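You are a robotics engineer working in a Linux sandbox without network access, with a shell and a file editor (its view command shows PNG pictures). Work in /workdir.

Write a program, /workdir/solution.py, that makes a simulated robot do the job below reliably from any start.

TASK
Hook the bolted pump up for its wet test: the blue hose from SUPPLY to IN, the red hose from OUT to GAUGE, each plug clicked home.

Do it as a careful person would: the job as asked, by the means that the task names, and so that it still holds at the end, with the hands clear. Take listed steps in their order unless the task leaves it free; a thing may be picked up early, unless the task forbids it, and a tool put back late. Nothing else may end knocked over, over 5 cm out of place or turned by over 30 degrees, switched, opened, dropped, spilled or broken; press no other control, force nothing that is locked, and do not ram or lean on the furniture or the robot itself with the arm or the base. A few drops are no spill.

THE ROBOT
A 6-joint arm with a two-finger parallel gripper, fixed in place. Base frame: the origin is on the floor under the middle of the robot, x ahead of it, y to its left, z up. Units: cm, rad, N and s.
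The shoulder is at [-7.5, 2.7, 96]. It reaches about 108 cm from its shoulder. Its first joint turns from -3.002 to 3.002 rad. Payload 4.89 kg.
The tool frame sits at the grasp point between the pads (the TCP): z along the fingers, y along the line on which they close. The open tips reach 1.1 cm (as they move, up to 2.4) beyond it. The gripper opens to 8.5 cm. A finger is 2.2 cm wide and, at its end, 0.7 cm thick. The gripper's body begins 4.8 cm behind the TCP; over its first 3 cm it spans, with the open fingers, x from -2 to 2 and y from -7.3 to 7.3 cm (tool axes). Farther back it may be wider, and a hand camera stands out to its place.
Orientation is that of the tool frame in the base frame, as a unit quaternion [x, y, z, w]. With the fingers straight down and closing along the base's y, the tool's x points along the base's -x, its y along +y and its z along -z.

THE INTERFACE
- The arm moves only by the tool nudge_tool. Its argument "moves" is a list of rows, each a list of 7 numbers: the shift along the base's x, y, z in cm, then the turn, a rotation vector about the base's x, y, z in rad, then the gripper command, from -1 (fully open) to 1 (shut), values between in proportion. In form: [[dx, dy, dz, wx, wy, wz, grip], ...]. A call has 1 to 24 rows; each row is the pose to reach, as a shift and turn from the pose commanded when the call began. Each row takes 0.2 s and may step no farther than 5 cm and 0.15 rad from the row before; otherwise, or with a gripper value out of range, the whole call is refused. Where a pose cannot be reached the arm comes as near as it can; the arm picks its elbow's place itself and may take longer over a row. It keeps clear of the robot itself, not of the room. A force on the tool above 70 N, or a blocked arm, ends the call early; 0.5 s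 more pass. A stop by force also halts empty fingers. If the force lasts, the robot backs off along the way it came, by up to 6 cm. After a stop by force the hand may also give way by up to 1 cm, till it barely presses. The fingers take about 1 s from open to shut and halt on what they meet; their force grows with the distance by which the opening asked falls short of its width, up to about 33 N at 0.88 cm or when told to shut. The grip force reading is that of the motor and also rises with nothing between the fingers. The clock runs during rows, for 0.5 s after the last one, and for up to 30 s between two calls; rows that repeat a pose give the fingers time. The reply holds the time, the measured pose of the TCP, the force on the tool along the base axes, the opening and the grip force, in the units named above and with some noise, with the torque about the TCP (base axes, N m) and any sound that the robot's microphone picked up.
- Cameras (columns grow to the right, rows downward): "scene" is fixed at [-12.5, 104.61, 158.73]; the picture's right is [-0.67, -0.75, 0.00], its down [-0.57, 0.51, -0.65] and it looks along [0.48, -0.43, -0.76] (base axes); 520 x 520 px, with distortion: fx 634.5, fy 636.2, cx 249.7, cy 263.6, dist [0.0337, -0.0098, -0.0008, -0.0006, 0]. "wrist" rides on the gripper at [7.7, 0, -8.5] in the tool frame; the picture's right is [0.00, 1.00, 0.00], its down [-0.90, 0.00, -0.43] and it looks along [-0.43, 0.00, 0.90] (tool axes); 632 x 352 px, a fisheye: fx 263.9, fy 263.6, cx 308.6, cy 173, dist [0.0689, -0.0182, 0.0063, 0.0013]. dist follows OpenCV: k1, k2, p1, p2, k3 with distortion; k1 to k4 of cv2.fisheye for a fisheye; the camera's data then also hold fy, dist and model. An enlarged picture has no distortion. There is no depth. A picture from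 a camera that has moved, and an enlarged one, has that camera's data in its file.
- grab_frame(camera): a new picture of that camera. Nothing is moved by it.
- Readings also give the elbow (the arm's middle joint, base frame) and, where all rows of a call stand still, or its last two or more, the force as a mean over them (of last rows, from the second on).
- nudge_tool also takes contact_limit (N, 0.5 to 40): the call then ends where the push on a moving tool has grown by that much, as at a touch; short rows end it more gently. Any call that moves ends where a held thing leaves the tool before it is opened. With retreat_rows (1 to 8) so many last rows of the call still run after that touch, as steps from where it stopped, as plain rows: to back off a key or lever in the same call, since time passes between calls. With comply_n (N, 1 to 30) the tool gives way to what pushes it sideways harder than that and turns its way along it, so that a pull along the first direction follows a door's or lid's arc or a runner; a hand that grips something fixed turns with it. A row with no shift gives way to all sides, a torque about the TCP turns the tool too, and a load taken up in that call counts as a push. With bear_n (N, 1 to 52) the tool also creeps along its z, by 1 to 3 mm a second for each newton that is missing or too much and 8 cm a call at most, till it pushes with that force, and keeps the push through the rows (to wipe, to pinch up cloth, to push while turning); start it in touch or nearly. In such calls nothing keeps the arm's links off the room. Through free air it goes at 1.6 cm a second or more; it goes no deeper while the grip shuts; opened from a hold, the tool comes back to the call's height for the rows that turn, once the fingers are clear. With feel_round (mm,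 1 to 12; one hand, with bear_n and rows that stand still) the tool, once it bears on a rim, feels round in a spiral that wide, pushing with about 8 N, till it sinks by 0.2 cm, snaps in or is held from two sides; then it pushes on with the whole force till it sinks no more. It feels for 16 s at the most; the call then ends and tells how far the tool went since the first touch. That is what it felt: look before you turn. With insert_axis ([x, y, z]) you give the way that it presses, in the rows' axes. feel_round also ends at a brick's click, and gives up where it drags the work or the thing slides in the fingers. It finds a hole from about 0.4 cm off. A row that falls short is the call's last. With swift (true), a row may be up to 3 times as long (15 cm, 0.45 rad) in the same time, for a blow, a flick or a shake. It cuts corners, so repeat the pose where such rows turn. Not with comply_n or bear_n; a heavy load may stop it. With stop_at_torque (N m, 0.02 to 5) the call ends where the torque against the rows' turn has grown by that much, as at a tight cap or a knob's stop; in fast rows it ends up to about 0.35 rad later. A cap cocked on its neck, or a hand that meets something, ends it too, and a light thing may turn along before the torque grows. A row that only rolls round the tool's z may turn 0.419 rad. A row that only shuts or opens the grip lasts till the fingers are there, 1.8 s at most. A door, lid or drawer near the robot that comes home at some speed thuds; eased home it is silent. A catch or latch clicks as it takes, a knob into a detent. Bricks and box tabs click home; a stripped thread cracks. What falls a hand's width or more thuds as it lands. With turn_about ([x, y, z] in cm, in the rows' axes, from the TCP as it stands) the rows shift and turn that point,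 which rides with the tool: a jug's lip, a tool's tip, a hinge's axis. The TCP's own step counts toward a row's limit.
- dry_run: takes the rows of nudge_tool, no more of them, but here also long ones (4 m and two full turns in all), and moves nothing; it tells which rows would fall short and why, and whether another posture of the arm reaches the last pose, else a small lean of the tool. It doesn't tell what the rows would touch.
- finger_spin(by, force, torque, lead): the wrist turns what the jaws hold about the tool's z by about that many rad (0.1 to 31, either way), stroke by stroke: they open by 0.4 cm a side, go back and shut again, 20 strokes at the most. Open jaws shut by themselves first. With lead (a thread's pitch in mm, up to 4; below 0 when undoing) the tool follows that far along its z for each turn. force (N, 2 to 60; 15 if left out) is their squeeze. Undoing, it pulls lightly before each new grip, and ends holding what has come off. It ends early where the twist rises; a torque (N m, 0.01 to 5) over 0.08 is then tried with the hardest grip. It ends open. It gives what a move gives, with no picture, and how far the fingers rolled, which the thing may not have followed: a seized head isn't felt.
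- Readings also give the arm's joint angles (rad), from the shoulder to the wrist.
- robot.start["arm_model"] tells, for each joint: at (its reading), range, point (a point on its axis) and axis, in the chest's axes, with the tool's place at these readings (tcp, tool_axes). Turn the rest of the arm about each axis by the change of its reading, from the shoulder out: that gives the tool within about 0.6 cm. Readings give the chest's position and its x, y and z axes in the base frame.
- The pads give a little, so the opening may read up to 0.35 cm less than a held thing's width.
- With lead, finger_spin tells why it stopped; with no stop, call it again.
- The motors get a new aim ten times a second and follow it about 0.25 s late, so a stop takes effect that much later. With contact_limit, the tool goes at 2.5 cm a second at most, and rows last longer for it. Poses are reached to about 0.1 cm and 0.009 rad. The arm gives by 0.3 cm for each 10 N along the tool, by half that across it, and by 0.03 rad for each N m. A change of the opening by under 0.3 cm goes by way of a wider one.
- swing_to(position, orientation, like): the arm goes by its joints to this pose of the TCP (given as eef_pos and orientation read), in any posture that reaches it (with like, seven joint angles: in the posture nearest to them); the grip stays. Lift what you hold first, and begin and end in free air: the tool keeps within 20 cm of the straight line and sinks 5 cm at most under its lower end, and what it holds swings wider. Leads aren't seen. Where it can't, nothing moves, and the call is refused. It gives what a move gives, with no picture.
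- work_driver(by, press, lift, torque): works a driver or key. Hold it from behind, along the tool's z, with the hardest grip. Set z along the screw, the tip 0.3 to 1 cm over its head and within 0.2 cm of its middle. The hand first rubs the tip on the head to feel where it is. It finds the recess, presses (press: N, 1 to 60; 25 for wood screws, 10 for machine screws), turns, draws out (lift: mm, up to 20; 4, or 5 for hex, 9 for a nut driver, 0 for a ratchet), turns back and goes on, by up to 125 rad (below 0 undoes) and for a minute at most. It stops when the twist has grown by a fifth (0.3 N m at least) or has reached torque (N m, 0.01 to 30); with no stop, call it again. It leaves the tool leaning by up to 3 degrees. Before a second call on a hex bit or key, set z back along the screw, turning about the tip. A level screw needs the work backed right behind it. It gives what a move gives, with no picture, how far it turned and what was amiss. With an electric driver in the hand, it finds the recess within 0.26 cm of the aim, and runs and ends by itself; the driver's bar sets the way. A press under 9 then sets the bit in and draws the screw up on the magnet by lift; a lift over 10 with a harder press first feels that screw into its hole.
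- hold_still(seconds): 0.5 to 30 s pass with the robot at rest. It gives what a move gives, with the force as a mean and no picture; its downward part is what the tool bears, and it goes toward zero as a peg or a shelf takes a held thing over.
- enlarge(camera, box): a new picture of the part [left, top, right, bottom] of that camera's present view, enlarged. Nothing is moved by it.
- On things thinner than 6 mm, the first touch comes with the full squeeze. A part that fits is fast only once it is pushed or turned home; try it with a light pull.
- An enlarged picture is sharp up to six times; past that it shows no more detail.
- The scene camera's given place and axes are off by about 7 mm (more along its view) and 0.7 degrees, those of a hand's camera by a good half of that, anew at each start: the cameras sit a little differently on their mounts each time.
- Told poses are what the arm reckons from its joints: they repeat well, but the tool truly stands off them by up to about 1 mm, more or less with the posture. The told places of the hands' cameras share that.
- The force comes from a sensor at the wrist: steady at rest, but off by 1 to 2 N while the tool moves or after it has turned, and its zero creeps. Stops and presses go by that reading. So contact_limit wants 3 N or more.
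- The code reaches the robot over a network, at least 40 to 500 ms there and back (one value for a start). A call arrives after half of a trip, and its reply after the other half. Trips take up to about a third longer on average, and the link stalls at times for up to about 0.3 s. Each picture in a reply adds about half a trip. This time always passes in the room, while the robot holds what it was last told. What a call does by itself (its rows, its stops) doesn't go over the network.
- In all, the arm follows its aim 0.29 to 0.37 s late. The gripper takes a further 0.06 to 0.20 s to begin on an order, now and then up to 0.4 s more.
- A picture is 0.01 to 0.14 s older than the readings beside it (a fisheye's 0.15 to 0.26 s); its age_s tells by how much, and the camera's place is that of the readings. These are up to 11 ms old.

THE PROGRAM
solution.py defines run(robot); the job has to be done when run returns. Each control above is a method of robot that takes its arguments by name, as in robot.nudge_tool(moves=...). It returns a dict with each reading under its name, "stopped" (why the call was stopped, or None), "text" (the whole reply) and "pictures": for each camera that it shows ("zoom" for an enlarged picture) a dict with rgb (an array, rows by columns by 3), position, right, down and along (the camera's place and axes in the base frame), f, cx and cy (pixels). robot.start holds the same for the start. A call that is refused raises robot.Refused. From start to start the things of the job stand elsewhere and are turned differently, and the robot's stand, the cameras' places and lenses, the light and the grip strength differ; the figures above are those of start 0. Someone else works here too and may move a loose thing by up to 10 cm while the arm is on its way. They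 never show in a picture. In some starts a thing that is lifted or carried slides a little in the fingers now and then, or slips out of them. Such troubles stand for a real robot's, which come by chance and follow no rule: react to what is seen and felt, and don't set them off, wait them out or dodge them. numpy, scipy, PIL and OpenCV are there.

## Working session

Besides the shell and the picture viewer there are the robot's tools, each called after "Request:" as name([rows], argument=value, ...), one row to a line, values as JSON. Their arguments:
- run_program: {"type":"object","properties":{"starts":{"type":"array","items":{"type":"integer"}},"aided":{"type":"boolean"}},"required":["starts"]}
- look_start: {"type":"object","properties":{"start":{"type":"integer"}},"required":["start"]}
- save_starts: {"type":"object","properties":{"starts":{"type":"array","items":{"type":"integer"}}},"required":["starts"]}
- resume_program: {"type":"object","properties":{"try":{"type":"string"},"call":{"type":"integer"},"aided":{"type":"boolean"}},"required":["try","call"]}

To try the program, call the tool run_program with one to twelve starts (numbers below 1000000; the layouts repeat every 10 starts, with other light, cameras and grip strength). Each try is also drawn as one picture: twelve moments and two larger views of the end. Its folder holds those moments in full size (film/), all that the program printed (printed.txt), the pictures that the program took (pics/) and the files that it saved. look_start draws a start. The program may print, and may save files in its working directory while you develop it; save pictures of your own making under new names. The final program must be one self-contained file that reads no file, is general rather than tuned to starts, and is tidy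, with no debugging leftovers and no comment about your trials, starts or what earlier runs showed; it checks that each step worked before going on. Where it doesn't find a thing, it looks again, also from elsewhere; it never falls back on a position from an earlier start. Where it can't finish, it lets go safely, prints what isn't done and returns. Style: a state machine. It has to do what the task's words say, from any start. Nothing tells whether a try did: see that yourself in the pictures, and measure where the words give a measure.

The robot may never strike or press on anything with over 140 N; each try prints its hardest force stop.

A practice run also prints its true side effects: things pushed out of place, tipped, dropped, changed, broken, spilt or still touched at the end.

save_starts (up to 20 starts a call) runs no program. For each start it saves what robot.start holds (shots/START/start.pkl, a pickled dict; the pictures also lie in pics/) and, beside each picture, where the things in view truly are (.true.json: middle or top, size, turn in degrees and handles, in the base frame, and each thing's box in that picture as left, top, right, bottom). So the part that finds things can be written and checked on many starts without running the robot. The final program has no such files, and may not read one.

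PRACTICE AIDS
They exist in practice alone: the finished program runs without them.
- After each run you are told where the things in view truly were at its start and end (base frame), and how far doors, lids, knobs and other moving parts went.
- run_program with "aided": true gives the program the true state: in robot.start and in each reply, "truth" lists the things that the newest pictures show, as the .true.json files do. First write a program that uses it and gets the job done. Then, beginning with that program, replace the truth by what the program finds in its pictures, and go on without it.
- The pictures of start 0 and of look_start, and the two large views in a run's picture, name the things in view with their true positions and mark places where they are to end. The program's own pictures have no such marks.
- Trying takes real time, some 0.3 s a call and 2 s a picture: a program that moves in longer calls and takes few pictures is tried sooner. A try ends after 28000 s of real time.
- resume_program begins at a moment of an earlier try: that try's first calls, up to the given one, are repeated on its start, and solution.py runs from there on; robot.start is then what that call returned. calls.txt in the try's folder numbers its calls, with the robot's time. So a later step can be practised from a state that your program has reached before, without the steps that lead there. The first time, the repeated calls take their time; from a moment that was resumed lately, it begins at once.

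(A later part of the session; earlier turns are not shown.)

```bash
cd /workdir && cat src/f_hand.py src/g_plan.py
```

```text
# ---------------------------------------------------------------- moving and looking

class Setback(Exception):
    """A step did not go as planned."""


class Hand:
    """Moves the tool, keeping the arm off the bench's things, and takes pictures with it."""

    def __init__(self, robot):
        self.robot = robot
        self.model = ArmModel(robot.start)
        self.reading = robot.start
        self.aim = self.pose
        self.opening = FULL_OPENING
        self.bench = None
        self.hoses = {}                     # by colour, balls round the hoses that stand in the air
        self.mount_error = np.zeros(6)
        self.lens = robot.start["pictures"]["wrist"]
        position, axes = self.pose
        self.eye = (self.lens["position"] - position) @ axes
        self.eye_axes = axes.T @ frame(self.lens["along"], self.lens["right"])

    @property
    def pose(self):
        return np.array(self.reading["eef_pos"], float), Rotation.from_quat(self.reading["orientation"]).as_matrix()

    @property
    def joints(self):
        return np.delete(np.array(self.reading["joint angles"], float), 2)

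    @property
    def width(self):
        return self.reading["gripper_width"]

    @property
    def force(self):
        return np.array(self.reading.get("mean force", self.reading["force"]), float)

    def follow(self, poses, rest=1, **options):
        """Go through the poses, one a row, and rest for some rows.  Returns why it stopped early, if it did."""
        poses = list(poses) + [poses[-1]] * rest
        grip = 1 - 2 * self.opening / FULL_OPENING
        for first in range(0, len(poses), 24):
            batch = poses[first:first + 24]
            rows = [np.concatenate([p - self.aim[0], turn_between(self.aim[1], axes), [grip]]).tolist()
                    for p, axes in batch]
            self.reading = self.robot.nudge_tool(moves=rows, **options)
            self.aim = batch[-1]
            short_by = length(self.pose[0] - self.aim[0]) - ARM_GIVE * length(self.force)
            if self.reading["stopped"] or short_by > 1.5 or length(turn_between(self.pose[1], self.aim[1])) > 0.1:
                self.aim = self.pose
                return self.reading["stopped"] or "the arm fell short"
        return None

    def move(self, pose, step, rest=0):
        """Straight through free air."""
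        stopped = self.follow(line(self.aim, pose, step), rest)
        if stopped:
            raise Setback(f"a move was stopped: {stopped}")

    def set_opening(self, opening):
        self.opening = opening
        self.follow([self.aim], rest=2)

    def clearance(self, q, opening, pad_allowance=0.0, hoses=None):
        """The least distance from the arm and hand to the fixed things and the hoses in the air.

        The finger pads count as farther off than they are by pad_allowance.
        """
        if q is None:
            return -np.inf
        forearm, wrist, hand = self.model.balls(q, opening)
        hand[hand[:, 3] < 1.0, 3] -= pad_allowance
        balls = np.vstack([forearm, wrist, hand])
        if self.bench is None:
            room = np.min(balls[:, 2] - balls[:, 3]) - (USUAL_BENCH_HEIGHT + 27)
        else:
            room = np.min(self.bench.distance(balls[:, :3]) - balls[:, 3])
        to_hoses = [gap_between(balls, hose) for hose in (hoses or self.hoses).values()]
        to_stand = np.min(length(hand[:, :2] - self.model.base[:2]) - hand[:, 3]) - STAND_RADIUS
        return min(room, to_stand, gap_between(hand, forearm), *to_hoses)

    def can_follow(self, corners, margin=None, leeway=0.0):
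        """Whether the joints can take the tool along straight lines through these poses, with this much room."""
        poses = [pose for a, b in zip(corners, corners[1:]) for pose in [a] + line(a, b, 3.0, 0.2)]
        way = [self.model.joints(pose, leeway) for pose in poses]
        if any(q is None for q in way) or np.abs(np.diff(way, axis=0)).max() > 1.0:
            return False
        return margin is None or all(self.clearance(q, GRIP_OPENING) > margin for q in way)

    def leg(self, start, end):
        """Joint angles from start to end, a row's length apart and without the start."""
        probe = [self.model.pose(q) for q in np.linspace(start, end, 7)]
        rows = max(max(length(b[0] - a[0]) / 3.5, length(turn_between(a[1], b[1])) / 0.125)
                   for a, b in zip(probe, probe[1:]))
        return list(np.linspace(start, end, int(np.ceil(6 * rows - 1e-6)) + 1)[1:])

    def exits(self, q):
        """Joint angles that take the hand back, up or toward the front from where it is at q."""
        pose = self.model.pose(q)
        ways = [-pose[1][:, 2], UP] + ([-self.bench.back, UP - self.bench.back] if self.bench else [])
        aside = [shifted(pose, by * way) for way in ways for by in (6, 12, 20)]
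        raised = [self.model.pose(q - by * np.array([0, 1, 0, 1, 0, 0])) for by in (0.2, 0.35, 0.5)]
        ends = map(self.model.joints, aside + raised)
        return [end for end in ends if end is not None and np.abs(end - q).max() < 1.5]

    def grow_together(self, trees, is_clear):
        """Extend two lists of ways, from the start and from the goal, till they meet.  The joined way, or None."""
        def nearest(tree, q):
            return min(tree, key=lambda way: length(way[-1] - q))

        roots = [tree[0][0] for tree in trees]
        aims = np.random.default_rng(0).uniform(np.min(roots, axis=0) - 0.6, np.max(roots, axis=0) + 0.6, (500, 6))
        for side, aim in zip(itertools.cycle((0, 1)), aims):
            way = nearest(trees[side], aim)
            q = self.model.joints(self.model.pose(way[-1] + 0.5 * unit(aim - way[-1])))
            if q is not None and length(q - way[-1]) < 0.6 and is_clear(way[-1], q):
                trees[side].append(way + [q])
                out, home = (nearest(tree, q) for tree in trees)
                if is_clear(out[-1], home[-1]):
                    return out + home[::-1]
        return None

    def route(self, goal, margin=2.0, search=False):
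        """Poses that lead by the joints to the goal's angles, over or in front of whatever is in the way."""
        start, opening = self.joints, max(self.opening, self.width)
        margin = min(margin, self.clearance(start, opening) - 0.2, self.clearance(goal, opening) - 0.2)

        def is_clear(a, b):
            return all(self.clearance(q, opening) >= margin for q in self.leg(a, b))

        corners = [start, goal]
        if not is_clear(start, goal):
            trees = [[[q, end] for end in [q] + self.exits(q) if is_clear(q, end)] for q in corners]
            detours = sorted((out + home[::-1] for out, home in itertools.product(*trees)),
                             key=lambda detour: length(np.diff(detour, axis=0)).sum())
            corners = next((detour for detour in detours if is_clear(*detour[1:3])), None)
            if corners is None and search:
                corners = self.grow_together(trees, is_clear)
            if corners is None:
                return None
        way = [q for a, b in zip(corners, corners[1:]) for q in self.leg(a, b)]
        return [self.model.pose(q) for q in way or [goal]]

    def way_to(self, pose):
        goal = self.model.joints(pose)
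        return None if goal is None else self.route(goal, 2.0, search=True) or self.route(goal, 0.7, search=True)

    def travel(self, pose):
        way = self.way_to(pose)
        if way is None:
            raise Setback("no clear way leads there")
        stopped = self.follow(way, rest=2)
        if stopped:
            raise Setback(f"a move was stopped: {stopped}")
        self.aim = self.pose                # at rest in free air the tool stands where it was told to

    def go(self, pose):
        """Straight to the pose where the arm can, otherwise by the joints."""
        if self.can_follow([self.aim, pose], -0.25, LEEWAY):
            self.move(pose, 1.5)
        else:
            self.travel(pose)

    def picture(self, target, radius):
        """An enlarged picture from the wrist camera of the ball of this radius round the target."""
        position, axes = self.pose
        local = (target - position - axes @ self.eye) @ axes @ self.eye_axes - self.mount_error[:3]
        lens = self.lens
        matrix = np.array([[lens["f"], 0, lens["cx"]], [0, lens["fy"], lens["cy"]], [0, 0, 1]])
        flat = (local[:2] / max(local[2], 1.0)).reshape(1, 1, 2)
        middle = cv2.fisheye.distortPoints(flat, matrix, np.array(lens["dist"], float)).ravel()
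        half = np.clip(lens["f"] * np.arctan(radius / length(local)), 50, 175)
        size = np.array(lens["rgb"].shape[1::-1])
        middle = np.clip(middle, 50, size - 50)
        box = np.concatenate([np.maximum(middle - half, 0), np.minimum(middle + half, size)])
        reply = self.robot.enlarge(camera="wrist", box=[int(round(b)) for b in box])
        return View(reply["pictures"]["zoom"], self.mount_error)

    def face(self, target, azimuth, dip, distance, roll=0.0):
        """Bring the camera as near as it can come to looking at the target from this side.  False if it can't."""
        above_fingers = frame(self.eye_axes @ [0, -0.25, 1], self.eye_axes[:, 0])
        changes = itertools.product((0, -0.25, 0.25, -0.5, 0.5, -0.9, 0.9), (0, -0.15, 0.15, -0.3, 0.3),
                                    (0, 4, 8, 14), (0, -0.4, 0.4, -0.8, 0.8, -1.3, 1.3))
        for round_by, dip_by, back_by, roll_by in sorted(changes, key=lambda c: np.abs(c) @ [1, 1.6, 0.07, 0.4]):
            sight = heading(azimuth + round_by, dip + dip_by)
            eye = target - (distance + back_by) * sight
            level = heading(azimuth + round_by + np.pi / 2)
            axes = turn(sight * (roll + roll_by)) @ frame(sight, level) @ above_fingers.T
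            goal = self.model.joints((eye - axes @ self.eye, axes))
            if self.clearance(goal, max(self.opening, self.width)) < 2.0:
                continue
            if self.bench is not None and self.bench.hides(target, eye) or self.route(goal) is None:
                continue
            self.travel(self.model.pose(goal))
            return True
        return False

    def bearing(self, point):
        """The compass direction in which the arm stretches to reach a point."""
        return azimuth_of(point - self.model.base)


# ---------------------------------------------------------------- planning grips

def relative(pose, to):
    return (pose[0] - to[0]) @ to[1], to[1].T @ pose[1]


def absolute(pose, within):
    return within[0] + within[1] @ pose[0], within[1] @ pose[1]


def shifted(pose, by):
    return pose[0] + by, pose[1]


def backed_off(pose, by):
    return shifted(pose, -by * pose[1][:, 2])


def turned_about(pose, point, rotvec):
    return point + turn(rotvec) @ (pose[0] - point), turn(rotvec) @ pose[1]


def can_let_go(hand, pose, room=0.0):
    """Whether the hand has this much room to open its fingers at the pose and to draw back from it."""
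    return all(hand.clearance(hand.model.joints(backed_off(pose, by)), GRIP_OPENING, pad_allowance=3.0) > room
               for by in (0, STAND_OFF / 2, STAND_OFF))


def grip_pose(plug, lean, inward, bite):
    """The tool's pose that grips the hexagon.

    The fingers come in along inward (square to the plug) and toward the nose, at the angle lean to the plug's
    axis.  They reach past the axis by bite and stay behind the face that will sit on the socket.  The camera is
    on the nose's side, or with a negative lean on the hose's.
    """
    axis, tip = plug[1][:, 2], finger_reach(2 * HEX_RADIUS)
    sine, cosine = abs(np.sin(lean)), np.cos(lean)
    along = FINGER_HALF_WIDTH * sine + tip * cosine + 0.3 - HEX_HALF
    deep = FINGER_HALF_WIDTH * abs(cosine) + tip * sine - bite
    return plug[0] - along * axis - deep * inward, frame(axis * cosine + inward * sine, np.sign(lean) * axis)


def pinched(plug, grip):
    """The pose of a plug once the pads have shut on it."""
    axis, across_pads = plug[1][:, 2], grip[1][:, 1]
    return plug[0], swing(axis, unit(axis - across_pads * (axis @ across_pads))) @ plug[1]


def over_socket(held, socket, azimuth, height):
    """The tool's pose, facing azimuth, that holds the plug upright and this far above its seat in the socket."""
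    axes = frame(-UP, heading(azimuth)) @ frame(held[1][:, 2], UP).T
    return socket + (HEX_HALF + height) * UP - axes @ held[0], axes


def seat_of(socket):
    return socket + HEX_HALF * UP, frame(-UP, heading(0))


def tail_of(plug):
    """About where the hose runs a good way behind a plug."""
    return plug[0] - 7 * plug[1][:, 2]


def hose_balls(first, second):
    """Balls round the curve that a hose roughly takes between two plugs; wider where that is less sure."""
    t = np.linspace(0, 1, 17)[:, None]
    step = HOSE_LENGTH / (len(t) - 1)
    start, end = ([plug[0], plug[0] - step * plug[1][:, 2]] for plug in (first, second))
    arch = (1 - t) * start[1] + t * end[1] + 12 * np.sin(np.pi * t) * UP

    def curve(x):
        return np.vstack([start, x.reshape(-1, 3), end[::-1]])

    def strain(x):
        points = curve(x)
        stretch, bend = length(np.diff(points, axis=0)) - step, np.diff(points, 2, axis=0)
        return np.concatenate([6 * stretch, bend.ravel(), 0.02 * (points[:, 2] - first[0][2] + 20)])

    points = curve(least_squares(strain, arch[2:-2].ravel(), max_nfev=60).x)
    return np.column_stack([points, 0.8 + 1.2 * np.sin(np.pi * t) ** 2])


def with_other_end(hand, colour, other):
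    """The hoses to keep clear of while gripping a plug: also the other plug of a loose hose, if it is known."""
    if other is None or colour in hand.hoses:
        return hand.hoses
    parts = ((2.2, NOSE_RADIUS), (0.6, HEX_RADIUS), (-0.6, HEX_RADIUS), (-1.8, FERRULE_RADIUS), (-3.0, HOSE_RADIUS))
    return {**hand.hoses, colour: np.array([[*other[0] + z * other[1][:, 2], radius] for z, radius in parts])}


def standing_plug(bench, socket, azimuth):
    """Where the loose end comes to stand when the hose arches from a socket toward azimuth."""
    way = heading(azimuth)
    return np.append(socket[:2] + 7.2 * way[:2], bench.top + NOSE_END), frame(-UP - 0.28 * way, way)


def arch_azimuth(tool_azimuth, side):
    """The way that a hose arches from an upright plug in the fingers, if it bends to this side (1 is left)."""
    return tool_azimuth + side * 1.2


def seatings(hand, held, socket, hoses):
    """(azimuth, room) for each side from which the hand can seat a plug that it holds like this."""
    options = []
    for azimuth in azimuth_of(hand.bench.back) + np.radians(np.arange(-40, 91, 5)):
        seated = over_socket(held, socket, azimuth, 0.0)
        others = (shifted(seated, -UP), shifted(seated, 2 * HOVER * UP), backed_off(seated, STAND_OFF))
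        if all(hand.model.joints(pose) is not None for pose in others):
            room = hand.clearance(hand.model.joints(seated), GRIP_OPENING, pad_allowance=3.0, hoses=hoses)
            if room > 0.8:
                options.append((azimuth, room))
    return options


def grips(hand, plug, lean, skew=0.0, bites=(1.1, 0.85, 0.6), hoses=None):
    """(pose, room) for each side from which the fingers can get round a plug or a strand of hose at this lean.

    The pads stand askew to it by skew, and turn it by that much as they shut.
    """
    options = []
    for inward in circle(36) @ frame(plug[1][:, 2], heading(0.0, 1.56)).T:
        for bite in bites:
            pose = grip_pose((plug[0], turn(skew * inward) @ plug[1]), lean, inward, bite)
            q = hand.model.joints(pose) if pose[1][2, 2] < -0.15 else None
            if all(hand.clearance(q, opening, hoses=hoses) > 0.05 for opening in (GRIP_OPENING, 2 * HEX_RADIUS)):
                corners = [backed_off(pose, STAND_OFF), pose, shifted(pose, 4 * UP)]
                room = min(hand.clearance(hand.model.joints(c), GRIP_OPENING, 3.0, hoses) for c in corners[:2])
                if room > 0.6 and hand.can_follow(corners):
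                    options.append((pose, room))
                break
    return options


def tethered_way(bench, grip, held, socket, azimuth):
    """Corners of the way for a plug whose hose is fast at its other end: up first, then across."""
    hover = over_socket(held, socket, azimuth, HOVER)
    centre, axes = absolute(held, grip)
    upright = swing(axes[:, 2], -UP) @ grip[1]
    raised = np.append(centre[:2] - 1.5 * bench.back[:2], max(socket[2] + HEX_HALF + HOVER + 0.5, centre[2] + 3))
    return [shifted(grip, 3 * UP), (raised - upright @ held[0], upright), hover]


def free_way(hand, grip, held, socket, azimuth):
    """Corners of the way for a plug of a loose hose: up till the hose hangs, and upright over the open bench."""
    back, left, hover = hand.bench.back, hand.bench.left, over_socket(held, socket, azimuth, HOVER)
    in_front = [shifted(hover, HOVER * UP - ahead * back + aside * left)
                for ahead in (12, 9, 6) for aside in (0, 3, 6, 9, 12)]
    upright = next((pose for pose in in_front if hand.can_follow([pose, hover], 0.0)), hover)
    to_go = absolute(held, upright)[0] - absolute(held, grip)[0]
    rise = (to_go[2] - 2) * UP + min(to_go @ back, 0) * back
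    lifted, raised = shifted(grip, 3 * UP), [shifted(grip, rise + share * (to_go - rise)) for share in (0, 0.5, 1)]
    return [lifted, *[pose for pose in raised if hand.can_follow([lifted, pose], 1.0)][:1], upright, hover]


# The tool's pose to grip a plug in, and either the azimuth from which to seat it with the side to which its hose
# bends, or the tool's pose to lay it down at.
Plan = namedtuple("Plan", "cost plug grip azimuth side lay_at", defaults=(None, None, None))
GOOD_COST, RELAYING_COST = 1.3, 0.7

# Angles by which the pads may stand askew to a plug; a lying one turns less readily than a hanging one.
LYING_SKEWS, HANGING_SKEWS = (0, 0.2, -0.2), (0, 0.2, -0.2, 0.4, -0.4)


def plan_plugging(hand, colour, plug, other, socket, tethered, skew=0.0, leans=range(30, 76, 5)):
    """The best grip on a plug with the side from which to seat it; other is the hose's other plug, if known.

    A first plug is seated so that the loose end comes to stand in the open, a second so that the hose twists least.
    """
    bench, plans = hand.bench, []
    hoses_then = dict(hand.hoses)
    if tethered:
        hoses_then[colour] = hose_balls(other, seat_of(socket))[:-2]
    for lean in np.radians(leans):
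        options = [(pinched(plug, grip), grip, room)
                   for grip, room in grips(hand, plug, lean, skew, hoses=with_other_end(hand, colour, other))]
        ways_in = seatings(hand, relative(*options[0][:2]), socket, hoses_then) if options else []
        for (gripped, grip, grip_room), (azimuth, seat_room) in itertools.product(options, ways_in):
            cost = abs(lean - 0.9) + max(2.2 - grip_room, 0) ** 2 + max(2.2 - seat_room, 0) ** 2
            side = 1 if other is None else np.sign((tail_of(other) - tail_of(plug)) @ grip[1][:, 1])
            if tethered:
                facing = azimuth_of(swing(gripped[1][:, 2], -UP) @ grip[1][:, 2])
                hose_swing = azimuth_of(socket - other[0]) - azimuth_of(plug[0] - other[0])
                cost += 0.4 * abs(wrap(azimuth - facing - hose_swing))
            else:
                cost += 1.5 * wrap(arch_azimuth(azimuth, side) - azimuth_of(bench.handy)) ** 2
                cost += 3 * abs(grip[1][2, 1])
                cost += 6 * max(lean - 0.96, 0)     # the hose's weight may tip the plug to a greater lean
            plans.append(Plan(cost, gripped, grip, azimuth, side))
    for plan in sorted(plans, key=lambda plan: plan.cost):
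        way = tethered_way(bench, plan.grip, relative(plan.plug, plan.grip), socket, plan.azimuth)
        if not tethered or hand.can_follow(way):
            return plan
    return None


def plan_second_plug(hand, colour, plug, anchor, socket):
    return good_enough(plan_plugging(hand, colour, plug, anchor, socket, True, skew) for skew in HANGING_SKEWS)


def plan_pressing(hand, plug):
    """The best grip on a plug that already stands in its socket."""
    return cheapest(Plan(abs(lean - 0.9) + max(2.2 - room, 0) ** 2, plug, grip, azimuth_of(grip[1][:, 2]), 1)
                    for lean in np.radians([40, 50, 60]) for grip, room in grips(hand, plug, lean))


def hose_ends(plugs):
    """Each plug with the hose's other plug, or with None if that was not found."""
    return [(plug, next((other for other in plugs if other is not plug), None)) for plug in plugs]


def cheapest(plans):
    return min(filter(None, plans), key=lambda plan: plan.cost, default=None)


def good_enough(plans):
    """The first good one of these plans, else the cheapest."""
    best = None
    for plan in plans:
        best = cheapest([best, plan])
        if best and best.cost < GOOD_COST:
            break
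    return best


def relayings(hand, colour, plug, other, socket):
    """Plans to draw a loose hose along the bench by this plug, each at the cost of plugging it in from there."""
    bench = hand.bench
    options = []
    for lean in np.radians([90, 80, 100, 70, 110, 60, 120, 45, -90, -100, -80, -70]):
        poses = [grip for grip, _ in grips(hand, plug, lean, hoses=with_other_end(hand, colour, other))]
        options += sorted(poses, key=lambda grip: abs(grip[1][2, 1]))[:1]
    level = swing(plug[1][:, 2], unit(plug[1][:, 2] * [1, 1, 0])) @ plug[1]
    off_middle = np.clip((plug[0] - (other or plug)[0]) @ bench.back / 2, -4, 4)
    aside = (plug[0] - bench.middle) @ bench.left
    square = wrap(2 * (azimuth_of(bench.left) - azimuth_of(level[:, 2]))) / 2
    for yaw, pull in itertools.product((square + 0.4, square, 0, square - 0.4), (8, 14, 20, 26, 34, 44)):
        left = aside - np.clip(aside + 12, -pull, pull)
        place = bench.middle + (off_middle - 14) * bench.back + left * bench.left + HEX_RADIUS * UP
        laid = place, turn(yaw * UP) @ level
        for grip in options if length(place - plug[0]) > 4 else []:
            end = absolute(relative(grip, plug), laid)
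            if hand.can_follow([grip, shifted(grip, 2 * UP), shifted(end, 2 * UP), end], 0.0) and can_let_go(hand, end):
                ends = hose_ends([absolute(relative(each, plug), laid) for each in (plug, other) if each])
                then = cheapest(plan_plugging(hand, colour, *pair, socket, False, leans=[50]) for pair in ends)
                if then:
                    yield Plan(then.cost + RELAYING_COST, plug, grip, lay_at=end)
                break


def plan_first_plug(hand, colour, plugs, socket):
    """Choose the end of a loose hose to plug in first, or to lay down better where the arm can't get at it well."""
    # The end that is not held swings outward, so the front end is the one to hold: nothing then goes over the edge.
    ends = sorted(hose_ends(plugs), key=lambda end: end[0][0] @ hand.bench.back)
    direct = (cheapest(plan_plugging(hand, colour, *end, socket, False, skew) for end in ends) for skew in LYING_SKEWS)
    return good_enough(itertools.chain(direct, *(relayings(hand, colour, *end, socket) for end in ends)))


def plan_swivelling(hand, plug, by):
    """Poses, from the grip on, that turn a seated plug in its socket by as much of this angle as the hand can."""
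    def stroke(grip):
        poses = (turned_about(grip, plug[0], np.sign(by) * a * UP) for a in np.arange(0, abs(by), 0.08))
        return list(itertools.takewhile(lambda pose: can_let_go(hand, pose, 1.2), poses))

    strokes = [stroke(grip) for lean in np.radians([50, 40]) for grip, _ in grips(hand, plug, lean)]
    return max(strokes, key=len, default=[])


def laying_out_way(hand, grip, strand, ends, socket):
    """Corners of the way that lifts a loose hose by a strand till it hangs, and lays it out on the open bench.

    The plugs touch down first, and the hose then follows toward the side of its socket.
    """
    bench, held = hand.bench, relative(strand, grip)
    feet = strand[0] if ends is None else ends
    hang = np.clip(HOSE_LENGTH - length(feet - strand[0]), 22, 30)
    among_fixed_things = (feet - bench.middle) @ bench.back > -4
    over_feet = np.append(feet[:2], bench.top + hang + SOCKET_HEIGHT * among_fixed_things) - strand[0]
    outward = np.sign((socket - bench.middle) @ bench.left) * bench.left
    yaw = azimuth_of(-outward) - azimuth_of(feet - strand[0] + grip[1][:, 1])
    for more_yaw, aside in itertools.product((0, 0.3, -0.3), (-8, -2, -14)):
        axes = turn((yaw + more_yaw) * UP) @ grip[1]
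        foot = bench.middle - 11.5 * bench.back + aside * bench.left + HOSE_RADIUS * UP
        arc = [(foot + hang * np.cos(a) * UP + (hang + 2) * np.sin(a) * outward - axes @ held[0], axes)
               for a in np.radians([0, 30, 60, 85, 90])]
        for lift, share in itertools.product((12, 3), (0, 0.5, 1)):
            rise = [shifted(grip, lift * UP), shifted(grip, over_feet + share * (foot - feet) * [1, 1, 0])]
            if hand.can_follow([grip] + rise, 0.0) and hand.can_follow(arc[:-1], 0.0) and can_let_go(hand, arc[-1]):
                return rise + arc
    return None


def parking_way(hand, grip, strand, end, anchor):
    """Corners of the way that lifts the loose end of a hose by a strand and stands it up on the open bench."""
    bench = hand.bench
    if end is None or length((end - strand[0])[:2]) > 8:
        end = np.append(strand[0][:2], bench.top + NOSE_END)
    goal = np.append((anchor[0] + 10 * bench.handy)[:2], bench.top + NOSE_END - 0.5)
    about_anchor = wrap(azimuth_of(goal - anchor[0]) - azimuth_of(end - anchor[0]))
    lift = max(anchor[0][2] + 1 - end[2], 2) * UP
    for share in (0.5, 0.25, 0):
        swung = turn(share * about_anchor * UP)
        parked = goal + swung @ (grip[0] - end), swung @ grip[1]
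        way = [shifted(grip, lift), shifted(parked, lift + (end - goal)[2] * UP), shifted(parked, 2 * UP)]
        if hand.can_follow([grip] + way, 0.0) and can_let_go(hand, parked):
            return way + [parked]
    return None


def spreading_way(hand, grip, strand, ends, middle):
    """Corners of the way that draws one leg of a lying hose away from the other."""
    across = unit(np.cross(strand[1][:, 2], UP))
    off_middle = (strand[0] - middle) @ across
    shift = 6 * np.sign(off_middle) * across
    way = [shifted(grip, 2.5 * UP), shifted(grip, 2.5 * UP + shift), shifted(grip, shift)]
    stays_in_the_open = all(3 < (hand.bench.middle - p - shift) @ hand.bench.back < 20 for p in (strand[0], ends))
    has_room = hand.can_follow([grip] + way[:2], 0.0) and can_let_go(hand, way[-1])
    return way if abs(off_middle) > 1 and stays_in_the_open and has_room else None


def plan_fetching(hand, colour, points, anchor, socket, attempt):
    """A grip on the hose itself and the way that brings its loose ends into the open; None if there is none.

    A hose that is fast at one end is parked by its lowest part.  A loose one is in turn spread by a leg and
    laid out by its middle.  Each attempt passes over one more of the best strands, so that no two are alike.
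    """
    loose = points
    if anchor:                      # a pull on the leg that rises from the seated plug would draw that plug out
        offsets = points - anchor[0]
        loose = points[length(offsets[:, :2]) > 2.5 + 0.5 * np.maximum(offsets[:, 2], 0)]
    ends = thick_part(loose[loose[:, 2] < hand.bench.top + 15])

    def first_plan(rank, way_of, *aims):
        ranked = sorted(strands(loose), key=lambda strand: rank(strand[0]))
        for strand in ranked[attempt:] + ranked[:attempt]:
            rest = points[length(points - strand[0]) > 2.5][::3]
            hoses = {**hand.hoses, colour: np.insert(rest, 3, 0.0, axis=1)}
            options = [(abs(np.cos(lean)) + 2 * abs(grip[1][2, 1]) + max(2.2 - room, 0) ** 2, grip)
                       for lean in np.radians([90, 65, 115, 40, 140, -90, -65, -115])
                       for grip, room in grips(hand, strand, lean, bites=(0.9, 0.6, 0.3), hoses=hoses)]
            for _, grip in sorted(options, key=lambda option: option[0])[:12]:
                way = way_of(hand, grip, strand, ends, *aims)
                if way:
                    return hoses, grip, way
        return None

    if anchor:
        return first_plan(lambda point: point[2], parking_way, anchor)
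    if ends is None:
        return first_plan(lambda point: point[2], laying_out_way, socket)
    spread = attempt % 2 == 0 and first_plan(lambda point: abs(7 - length(point - ends)), spreading_way,
                                                   loose.mean(0))
    return spread or first_plan(lambda point: abs(HOSE_LENGTH / 2 - length(point - ends)), laying_out_way, socket)
```

```bash
cd /workdir && cat src/h_job.py
```

```text
# ---------------------------------------------------------------- the job as a state machine

class State(Enum):
    SURVEY = auto()         # find the row of sockets
    CALIBRATE = auto()      # measure the sockets and the camera's mounting
    FIND = auto()           # find the loose plugs of the next step's hose
    SWIVEL = auto()         # where the fingers can't get at a hose's second plug, swing it round by the first
    FETCH = auto()          # or bring the plugs into the open by the hose
    INSPECT = auto()        # look at a plug closely and plan the grip
    GRIP = auto()
    RELAY = auto()          # lay the hose down where the arm gets at it better
    CARRY = auto()
    ALIGN = auto()          # see how the plug sits in the fingers and set it over the bore
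    ENTER = auto()          # ease the nose into the bore
    PUSH = auto()           # till it clicks
    TUG = auto()            # try the plug with a light pull
    RELEASE = auto()
    VERIFY = auto()         # look at a seated plug that may have been pulled at, and in the end at all four
    RECOVER = auto()        # after a setback: put down what is held and get clear
    GIVE_UP = auto()        # after too many of them: let go
    END = auto()


class Job:
    """Each state has a method of its name, which checks its own work and returns the next state."""

    def __init__(self, robot):
        self.robot = robot
        self.hand = Hand(robot)
        self.calibrated = False
        self.seated = set()             # sockets whose plug has clicked home and stood a pull
        self.visits = Counter()         # by step and state
        self.loose_ends = {}            # by colour, where a hose's second plug is expected
        self.hose_at = None             # the middle of what was last seen of the present hose
        self.plugs = []
        self.views = []                 # close pictures of the plug to grip
        self.plan = None
        self.held = None                # the plug's pose in tool axes
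        self.trail = []                 # the corners of the way that the held plug has come
        self.misses = 0                 # tries to seat the plug with this grip that failed

    def run(self):
        state = State.SURVEY
        while state is not State.END:
            self.visits[self.step, state] += 1
            try:
                state = getattr(self, state.name.lower())()
            except (Setback, self.robot.Refused, ValueError, cv2.error) as trouble:
                print(f"{state.name}: {trouble}")
                state = self.after_setback(state)
        for colour, name in STEPS:
            print(f"{colour} plug in {name}: {'clicked home' if name in self.seated else 'NOT DONE'}")

    def after_setback(self, state):
        if state is State.GIVE_UP:
            return State.END
        return State.RECOVER if self.count(State.RECOVER) < MOST_ROUNDS + 3 else State.GIVE_UP

    @property
    def step(self):
        """The colour and socket of the first step that isn't done."""
        return next((step for step in STEPS if step[1] not in self.seated), None)

    @property
    def colour(self):
        return self.step[0]

    @property
    def socket(self):
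        return self.hand.bench.sockets[self.step[1]]

    @property
    def anchor(self):
        """The pose of the present hose's seated plug, if it has one."""
        names = [name for colour, name in STEPS if colour == self.colour and name in self.seated]
        return seat_of(self.hand.bench.sockets[names[0]]) if names else None

    def count(self, state):
        """How often the present step has come to this state."""
        return self.visits[self.step, state]

    def height(self, tool):
        """How far above its seat the tool holds the plug."""
        return absolute(self.held, tool)[0][2] - seat_of(self.socket)[0][2]

    def at_height(self, height):
        """The pose straight above or below the tool's aim that holds the plug this far above its seat."""
        return shifted(self.hand.aim, (height - self.height(self.hand.aim)) * UP)

    def in_bore(self, plug):
        offset = plug[0] - seat_of(self.socket)[0]
        return length(offset[:2]) < 0.6 and offset[2] < ENTERED and angle(plug[1][:, 2], -UP) < 0.35

    def check_hold(self):
        thing, least = ("plug", 1.4) if self.held else ("hose", 0.3)
        if not least < self.hand.width < 2.0:
            raise Setback(f"the fingers hold no {thing}: they are {self.hand.width:.2f} cm apart")

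    def survey(self):
        hand, scene = self.hand, self.robot.start["pictures"]["scene"]
        hand.bench = None
        z = USUAL_BENCH_HEIGHT + SOCKET_HEIGHT
        middle = View(scene).on_level([scene["cx"], scene["cy"]], z - 5) + 5 * UP
        attempt = self.count(State.RECOVER)
        spots = middle + SURVEY_GRID + [3 * attempt % 7, 7 * attempt % 12, 0]
        visited, leads, sightings = [], [middle], []
        while len(visited) < SURVEY_PICTURES:
            visited.append(next_spot(spots, visited, leads))
            target = spots[visited[-1]]
            if hand.face(target, 0.3 * hand.bearing(target), 1.15, 34):
                view = hand.picture(target, 30)
                rings = brass_rings(view, z)
                leads += rings
                sightings += [(view.position, unit(ring - view.position)) for ring in rings]
                row = socket_row(socket_candidates(sightings, z))
                if row:
                    hand.bench = Bench(row)
                    return State.CALIBRATE
        raise Setback("the sockets were not found")

    def calibrate(self):
        hand, rough = self.hand, self.hand.bench.sockets
        names, sightings = [name for _, name in STEPS], []
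        for round_by, dip, distance, roll in ((-0.7, 0.9, 14, -0.3), (0.3, 1.1, 28, -1.3), (-0.2, 1.1, 19, 1.3)):
            names.reverse()
            for name in names:
                if hand.face(rough[name], hand.bearing(rough[name]) + round_by, dip, distance, roll):
                    view = hand.picture(rough[name], 3)
                    rim = rim_of(view, rough[name])
                    if rim is not None:
                        sightings.append((name, view, (rim - view.position) @ view.axes))
        counts = Counter(sighting[0] for sighting in sightings)
        if any(counts[name] < 2 for name in names):
            raise Setback("not every socket showed in two close pictures")
        sockets, hand.mount_error = adjust(rough, sightings)
        for spare, neighbour in (("RETURN", "SUPPLY"), ("DRAIN", "GAUGE")):
            sockets[spare] = rough[spare] + sockets[neighbour] - rough[neighbour]
        hand.bench, self.calibrated = Bench(sockets), True
        return State.FIND

    def pictures(self, target, sides):
        """Wide pictures of the target from these sides (azimuth, dip), a little different in each round."""
        variation = 0.15 * (self.count(State.FIND) % 3 - 1)
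        for azimuth, dip in sides:
            if self.hand.face(target, azimuth + variation, dip, 34):
                yield self.hand.picture(target, 22)

    def lookouts(self):
        """Places to search for the hose, likeliest first, each with the sides to look from."""
        hand, bench = self.hand, self.hand.bench
        if self.anchor:
            sides = ((0.8, 0.7), (-0.4, 0.7), (-1.3, 0.55), (1.4, 0.55), (0.2, 0.7), (-0.8, 0.3))
            yield self.loose_ends[self.colour][0], [(azimuth_of(bench.back) + by, dip) for by, dip in sides]
        between = np.mean([bench.sockets[name] for colour, name in STEPS if colour == self.colour], axis=0)
        for ahead, left in ((13, 0), (13, -18), (13, 18), (-4, 0), (-4, 18), (-4, -18), (13, -36), (13, 36)):
            target = between - ahead * bench.back + left * bench.left - (SOCKET_HEIGHT - 1) * UP
            yield target, [(hand.bearing(target) + by, 1.05) for by in (0.3, -0.9, -0.3)]

    def look_for_plugs(self, target, sides):
        """Add the loose plugs that show round the target.  True once there are all of them."""
        bench, anchor, views = self.hand.bench, self.anchor, []
        for view in self.pictures(target, sides):
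            views.append(view)
            for plug in find_plugs(views, self.colour, bench) if len(views) > 1 else []:
                if all(length(plug[0] - known[0]) > 1.7 for known in self.plugs + [anchor] if known):
                    self.plugs.append(plug)
                    self.hose_at = np.mean([tail_of(each) for each in self.plugs], axis=0)
                if len(self.plugs) == (1 if anchor else 2):
                    return True
        points = hose_points(views, self.colour, bench, target)
        points = points[points[:, 2] < bench.top + 15]
        if len(points) > 60:
            self.hose_at = points.mean(0)
        return False

    def find(self):
        if self.count(State.FIND) > MOST_ROUNDS:
            return State.GIVE_UP
        self.plugs, self.hose_at = [], None
        for target, sides in self.lookouts():
            if not self.look_for_plugs(target, sides) and self.hose_at is not None:
                back = azimuth_of(self.hand.bench.back)
                self.look_for_plugs(self.hose_at, [(back - 0.9, 0.9), (back, 1.4), (back + 0.9, 0.9)])
            if self.hose_at is not None:
                getting_nowhere = self.count(State.FIND) % 5 == 0 and not any(map(self.in_bore, self.plugs))
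                return State.INSPECT if self.plugs and not getting_nowhere else self.way_out()
        raise Setback(f"the {self.colour} hose was not found")

    def way_out(self):
        """What to do about plugs that the fingers can't get at: two swivels, then a fetch, and so on."""
        swivels_left = 2 * (self.count(State.FETCH) + 1) - self.count(State.SWIVEL)
        return State.SWIVEL if self.anchor and swivels_left > 0 else State.FETCH

    def swivel(self):
        hand, bench, anchor = self.hand, self.hand.bench, self.anchor
        azimuth = azimuth_of((tail_of(self.plugs[0]) if self.plugs else self.hose_at) - anchor[0])
        loose_end = self.plugs[0] if self.plugs else standing_plug(bench, anchor[0], azimuth)
        hand.hoses[self.colour] = hose_balls(anchor, loose_end)[2:]
        stroke = plan_swivelling(hand, anchor, wrap(azimuth_of(bench.handy) - azimuth))
        if len(stroke) < 5:
            return State.FETCH
        self.stand_off(stroke[0])
        self.close_in(stroke[0])
        self.held = relative(anchor, hand.pose)
        self.check_hold()
        hand.follow(stroke[1:], contact_limit=15, stop_at_torque=0.5)
        self.settle()
        azimuth += turn_between(stroke[0][1], hand.pose[1])[2]
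        self.loose_ends[self.colour] = standing_plug(bench, anchor[0], azimuth)
        self.let_go()
        self.mind_the_arch()
        return State.FIND

    def fetch(self):
        hand, bench, anchor = self.hand, self.hand.bench, self.anchor
        sides = ((1.3, 0.9), (0.4, 0.7), (0.0, 1.6), (-0.4, 0.7), (-1.3, 0.9))
        views = list(self.pictures(self.hose_at, [(azimuth_of(bench.back) + by, dip) for by, dip in sides]))
        points = hose_points(views, self.colour, bench, self.hose_at)
        hand.hoses.pop(self.colour, None)
        plan = plan_fetching(hand, self.colour, points, anchor, self.socket, self.count(State.FETCH) - 1)
        if plan is None:
            raise Setback(f"the fingers can't get at the {self.colour} hose")
        hand.hoses, grip, way = plan
        self.stand_off(grip)
        self.close_in(grip)
        self.check_hold()
        return self.lay_down(way)

    def choose_plan(self):
        hand, colour, anchor = self.hand, self.colour, self.anchor
        plug, other = max(hose_ends(self.plugs), key=lambda end: self.in_bore(end[0]))
        hand.hoses.pop(colour, None)
        if anchor:
            self.loose_ends[colour] = plug
        if anchor or other and self.in_bore(plug):
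            hand.hoses[colour] = hose_balls(anchor or other, plug)[:-2]
        if self.in_bore(plug):
            return plan_pressing(hand, plug)
        if anchor:
            return plan_second_plug(hand, colour, plug, anchor, self.socket)
        return plan_first_plug(hand, colour, self.plugs, self.socket)

    def measure(self, views, guess):
        plug, shares = fit_plug(views, self.colour, guess, hidden=IN_A_SOCKET if self.in_bore(guess) else IN_THE_OPEN)
        if min(shares) < LEAST_OUTLINE:
            raise Setback("a close picture doesn't show the plug where it was seen before")
        return plug

    def inspect(self):
        hand, close_views = self.hand, {}
        while True:
            self.plan = self.choose_plan()
            if self.plan is None:
                return self.way_out()
            chosen = int(np.argmin([length(plug[0] - self.plan.plug[0]) for plug in self.plugs]))
            if chosen in close_views:
                self.views = close_views[chosen]
                self.plugs.insert(0, self.plugs.pop(chosen))
                return State.GRIP if hand.way_to(backed_off(self.plan.grip, STAND_OFF)) else self.way_out()
            centre, axes = self.plugs[chosen]
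            dip = 1.0 - 0.4 * abs(axes[2, 2])
            close_views[chosen] = [hand.picture(centre, 4) for round_by in (-1.2, 0.3)
                                   if hand.face(centre, hand.bearing(centre) + round_by, dip, 18)]
            if len(close_views[chosen]) < 2:
                raise Setback("the plug can't be seen from two sides")
            self.plugs[chosen] = self.measure(close_views[chosen], self.plugs[chosen])

    def stand_off(self, grip):
        self.hand.opening = GRIP_OPENING
        self.hand.travel(backed_off(grip, STAND_OFF))

    def close_in(self, grip):
        """From the stand-off to the grip pose, and shut the fingers."""
        hand = self.hand
        hand.follow(line(hand.aim, grip, 0.5), contact_limit=9)
        if length(hand.pose[0] - grip[0]) > 0.6:
            raise Setback("the fingers met something on their way in")
        hand.set_opening(0)
        hand.hoses.pop(self.colour, None)
        self.trail = [hand.aim]

    def grip(self):
        hand, plan, seen = self.hand, self.plan, self.plugs[0]
        self.stand_off(plan.grip)
        plug = self.measure(self.views + [hand.picture(seen[0], 4)], seen)
        self.close_in(shifted(plan.grip, plug[0] - seen[0]))
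        centre, axes = relative((plug[0], plan.plug[1]), hand.pose)
        self.held, self.misses = (centre * [1, 0, 1], axes), 0
        self.check_hold()
        if self.in_bore(plug):
            return State.PUSH
        return State.RELAY if plan.lay_at else State.CARRY

    def bring(self, corners):
        """Take what is held through these poses."""
        for corner in corners:
            self.hand.go(corner)
            self.trail.append(corner)
            self.check_hold()

    def put_down(self, pose):
        self.hand.follow(line(self.hand.aim, pose, 0.3), contact_limit=6)

    def lay_down(self, way):
        self.bring(way[:-1])
        self.put_down(way[-1])
        self.let_go()
        self.mind_the_arch()
        return State.VERIFY

    def mind_the_arch(self):
        if self.step and self.anchor:
            self.hand.hoses[self.colour] = hose_balls(self.anchor, self.loose_ends[self.colour])

    def relay(self):
        return self.lay_down([shifted(self.hand.aim, 2 * UP), shifted(self.plan.lay_at, 2 * UP), self.plan.lay_at])

    def carry(self):
        hand = self.hand
        if self.anchor:
            self.bring(tethered_way(hand.bench, hand.aim, self.held, self.socket, self.plan.azimuth))
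        else:
            self.bring(free_way(hand, hand.aim, self.held, self.socket, self.plan.azimuth))
        return State.ALIGN

    def look_in_hand(self, in_doubt):
        """Measure how the plug sits in the fingers."""
        hand = self.hand
        self.check_hold()
        expected = absolute(self.held, hand.pose)
        view = hand.picture(expected[0], 4.5)
        plug, share = fit_held_plug(view, self.colour, hand.pose, expected, hand.width, in_doubt)
        if share < 0.7 * LEAST_OUTLINE:
            raise Setback("the plug doesn't show clearly between the fingers")
        self.held = relative(plug, hand.pose)
        pad_corner = np.array([FINGER_HALF_WIDTH, 0, finger_reach(hand.width)])
        if (pad_corner - self.held[0]) @ self.held[1][:, 2] > HEX_HALF:
            raise Setback("the plug has slid so that the fingers would meet the socket")

    def align(self):
        hand = self.hand
        hand.move(self.at_height(HOVER), 0.5, rest=1)
        for look in range(5):
            self.look_in_hand(in_doubt=self.misses and look == 0)
            centre, axes = absolute(self.held, hand.aim)
            tip = centre + NOSE_END * axes[:, 2] - self.socket
            if length(tip[:2]) < 0.1 + 0.04 * look and tip[2] < 0.9 and angle(axes[:, 2], -UP) < 0.06:
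                return State.ENTER
            sides = [azimuth for azimuth, _ in seatings(hand, self.held, self.socket, hand.hoses)
                     if abs(azimuth - self.plan.azimuth) < 0.5]
            if not sides:
                raise Setback("the plug has tipped in the fingers so far that the hand can't stand it upright")
            azimuth = min(sides, key=lambda side: abs(side - self.plan.azimuth))
            hand.move(over_socket(self.held, self.socket, azimuth, ON_RIM + 0.6), 1.0, rest=2)
        raise Setback("the plug doesn't come to rest over the bore")

    def try_again(self, trouble):
        """The plug is still in the fingers but not home: set it over the bore anew."""
        self.misses += 1
        if self.misses > 2:
            raise Setback(trouble)
        print(f"{trouble}; trying again")
        return State.ALIGN

    def feel_for_bore(self):
        """Feel round on the rim.  That may tilt the tool, so stand the plug upright again about its nose."""
        hand, upright = self.hand, self.hand.aim[1]
        hand.follow([hand.aim], bear_n=10, feel_round=5, insert_axis=[0, 0, -1])
        position, tilted = hand.aim = hand.pose
        nose = self.held[0] + (NOSE_END - 0.5) * self.held[1][:, 2]
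        hand.move((position + (tilted - upright) @ nose, upright), 0.2, rest=1)

    def enter(self):
        hand = self.hand
        hand.follow(line(hand.aim, self.at_height(0.5), 0.1), contact_limit=10)
        self.check_hold()
        if ENTERED < self.height(hand.pose) < ON_RIM + 0.4:
            self.feel_for_bore()
            self.check_hold()
        if self.height(hand.pose) > ENTERED:
            return self.try_again("the nose did not enter the bore")
        return State.PUSH

    def push(self):
        hand = self.hand
        for force in PUSHES:
            hand.move(self.at_height(-ARM_GIVE * force), 0.15, rest=2)
            if any(sound in hand.reading.get("heard", "") for sound in CLICKS):
                return State.TUG
        if self.height(hand.pose) > 0.3:
            return self.try_again("the plug sticks short of its seat")
        return State.TUG

    def settle(self):
        """Pulling or turning may raise a seated plug a little: press it down again, and ease off."""
        for force in (FIRM_PUSH, 0):
            self.hand.move(self.at_height(self.height(self.hand.pose) - ARM_GIVE * force), 0.15, rest=2)

    def tug(self):
        hand = self.hand
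        home = self.height(hand.pose)
        hand.move(self.at_height(home), 0.3, rest=2)
        slack = hand.force[2]
        for lift in (0.18, 0.26, 0.35, 0.45, 0.6):
            hand.move(self.at_height(home + lift), 0.15, rest=2)
            if slack - hand.force[2] > TEST_PULL and self.height(hand.pose) < home + 0.2:
                self.settle()
                return State.RELEASE
        return self.try_again("the plug gave way to a light pull")

    def let_go(self):
        """Open the fingers and draw them back the way they came."""
        hand = self.hand
        self.held, self.trail = None, []
        hand.set_opening(GRIP_OPENING)
        for away in (backed_off(hand.aim, STAND_OFF), backed_off(hand.aim, 2.5), shifted(hand.aim, 3 * UP)):
            if hand.can_follow([hand.aim, away], leeway=LEEWAY):
                hand.follow(line(hand.aim, away, 1.2), rest=0)
                return

    def release(self):
        hand, colour, socket, anchor = self.hand, self.colour, self.socket, self.anchor
        if anchor is None:
            self.loose_ends[colour] = standing_plug(hand.bench, socket, arch_azimuth(self.plan.azimuth, self.plan.side))
        hand.hoses[colour] = hose_balls(seat_of(socket), anchor or self.loose_ends[colour])
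        self.seated.add(self.step[1])
        self.let_go()
        return State.FIND if self.step else State.VERIFY

    def shows_home(self, colour, socket):
        """Whether a picture from the side shows a plug of this colour right down on the socket."""
        hand, seat = self.hand, seat_of(socket)

        def upright(plug):
            return np.concatenate([(plug[0] - seat[0])[:2] / 0.05, plug[1][:2, 2] / 0.02])

        for round_by in (0.3, -0.2, 0.8):
            if hand.face(seat[0], azimuth_of(hand.bench.back) + round_by, 0.4, 22):
                plug, shares = fit_plug([hand.picture(seat[0], 4)], colour, seat, belief=upright, hidden=IN_A_SOCKET)
                offset = plug[0] - seat[0]
                if shares[0] >= LEAST_OUTLINE and length(offset) < 0.5 and offset[2] < 0.22:
                    return True
        return False

    def verify(self):
        for colour, name in STEPS[::-1]:
            in_question = name in self.seated and (self.step is None or colour == self.colour)
            if in_question and not self.shows_home(colour, self.hand.bench.sockets[name]):
                self.seated.discard(name)
                raise Setback(f"the {colour} plug doesn't show home in {name}")
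        return State.FIND if self.step else State.END

    def recover(self):
        hand = self.hand
        if self.held and self.in_bore(absolute(self.held, hand.pose)):
            self.trail = []             # it may have clicked home, and pulling would force it out
        while self.trail and hand.width > 0.3:
            corner = self.trail.pop()
            if self.trail:
                hand.go(corner)
            else:
                self.put_down(corner)
        self.let_go()
        if self.count(State.RECOVER) >= MOST_ROUNDS:
            return State.GIVE_UP
        self.mind_the_arch()
        return State.VERIFY if self.calibrated else State.SURVEY

    def give_up(self):
        if self.hand.opening == 0:
            self.let_go()
        return State.END


def run(robot):
    Job(robot).run()
```

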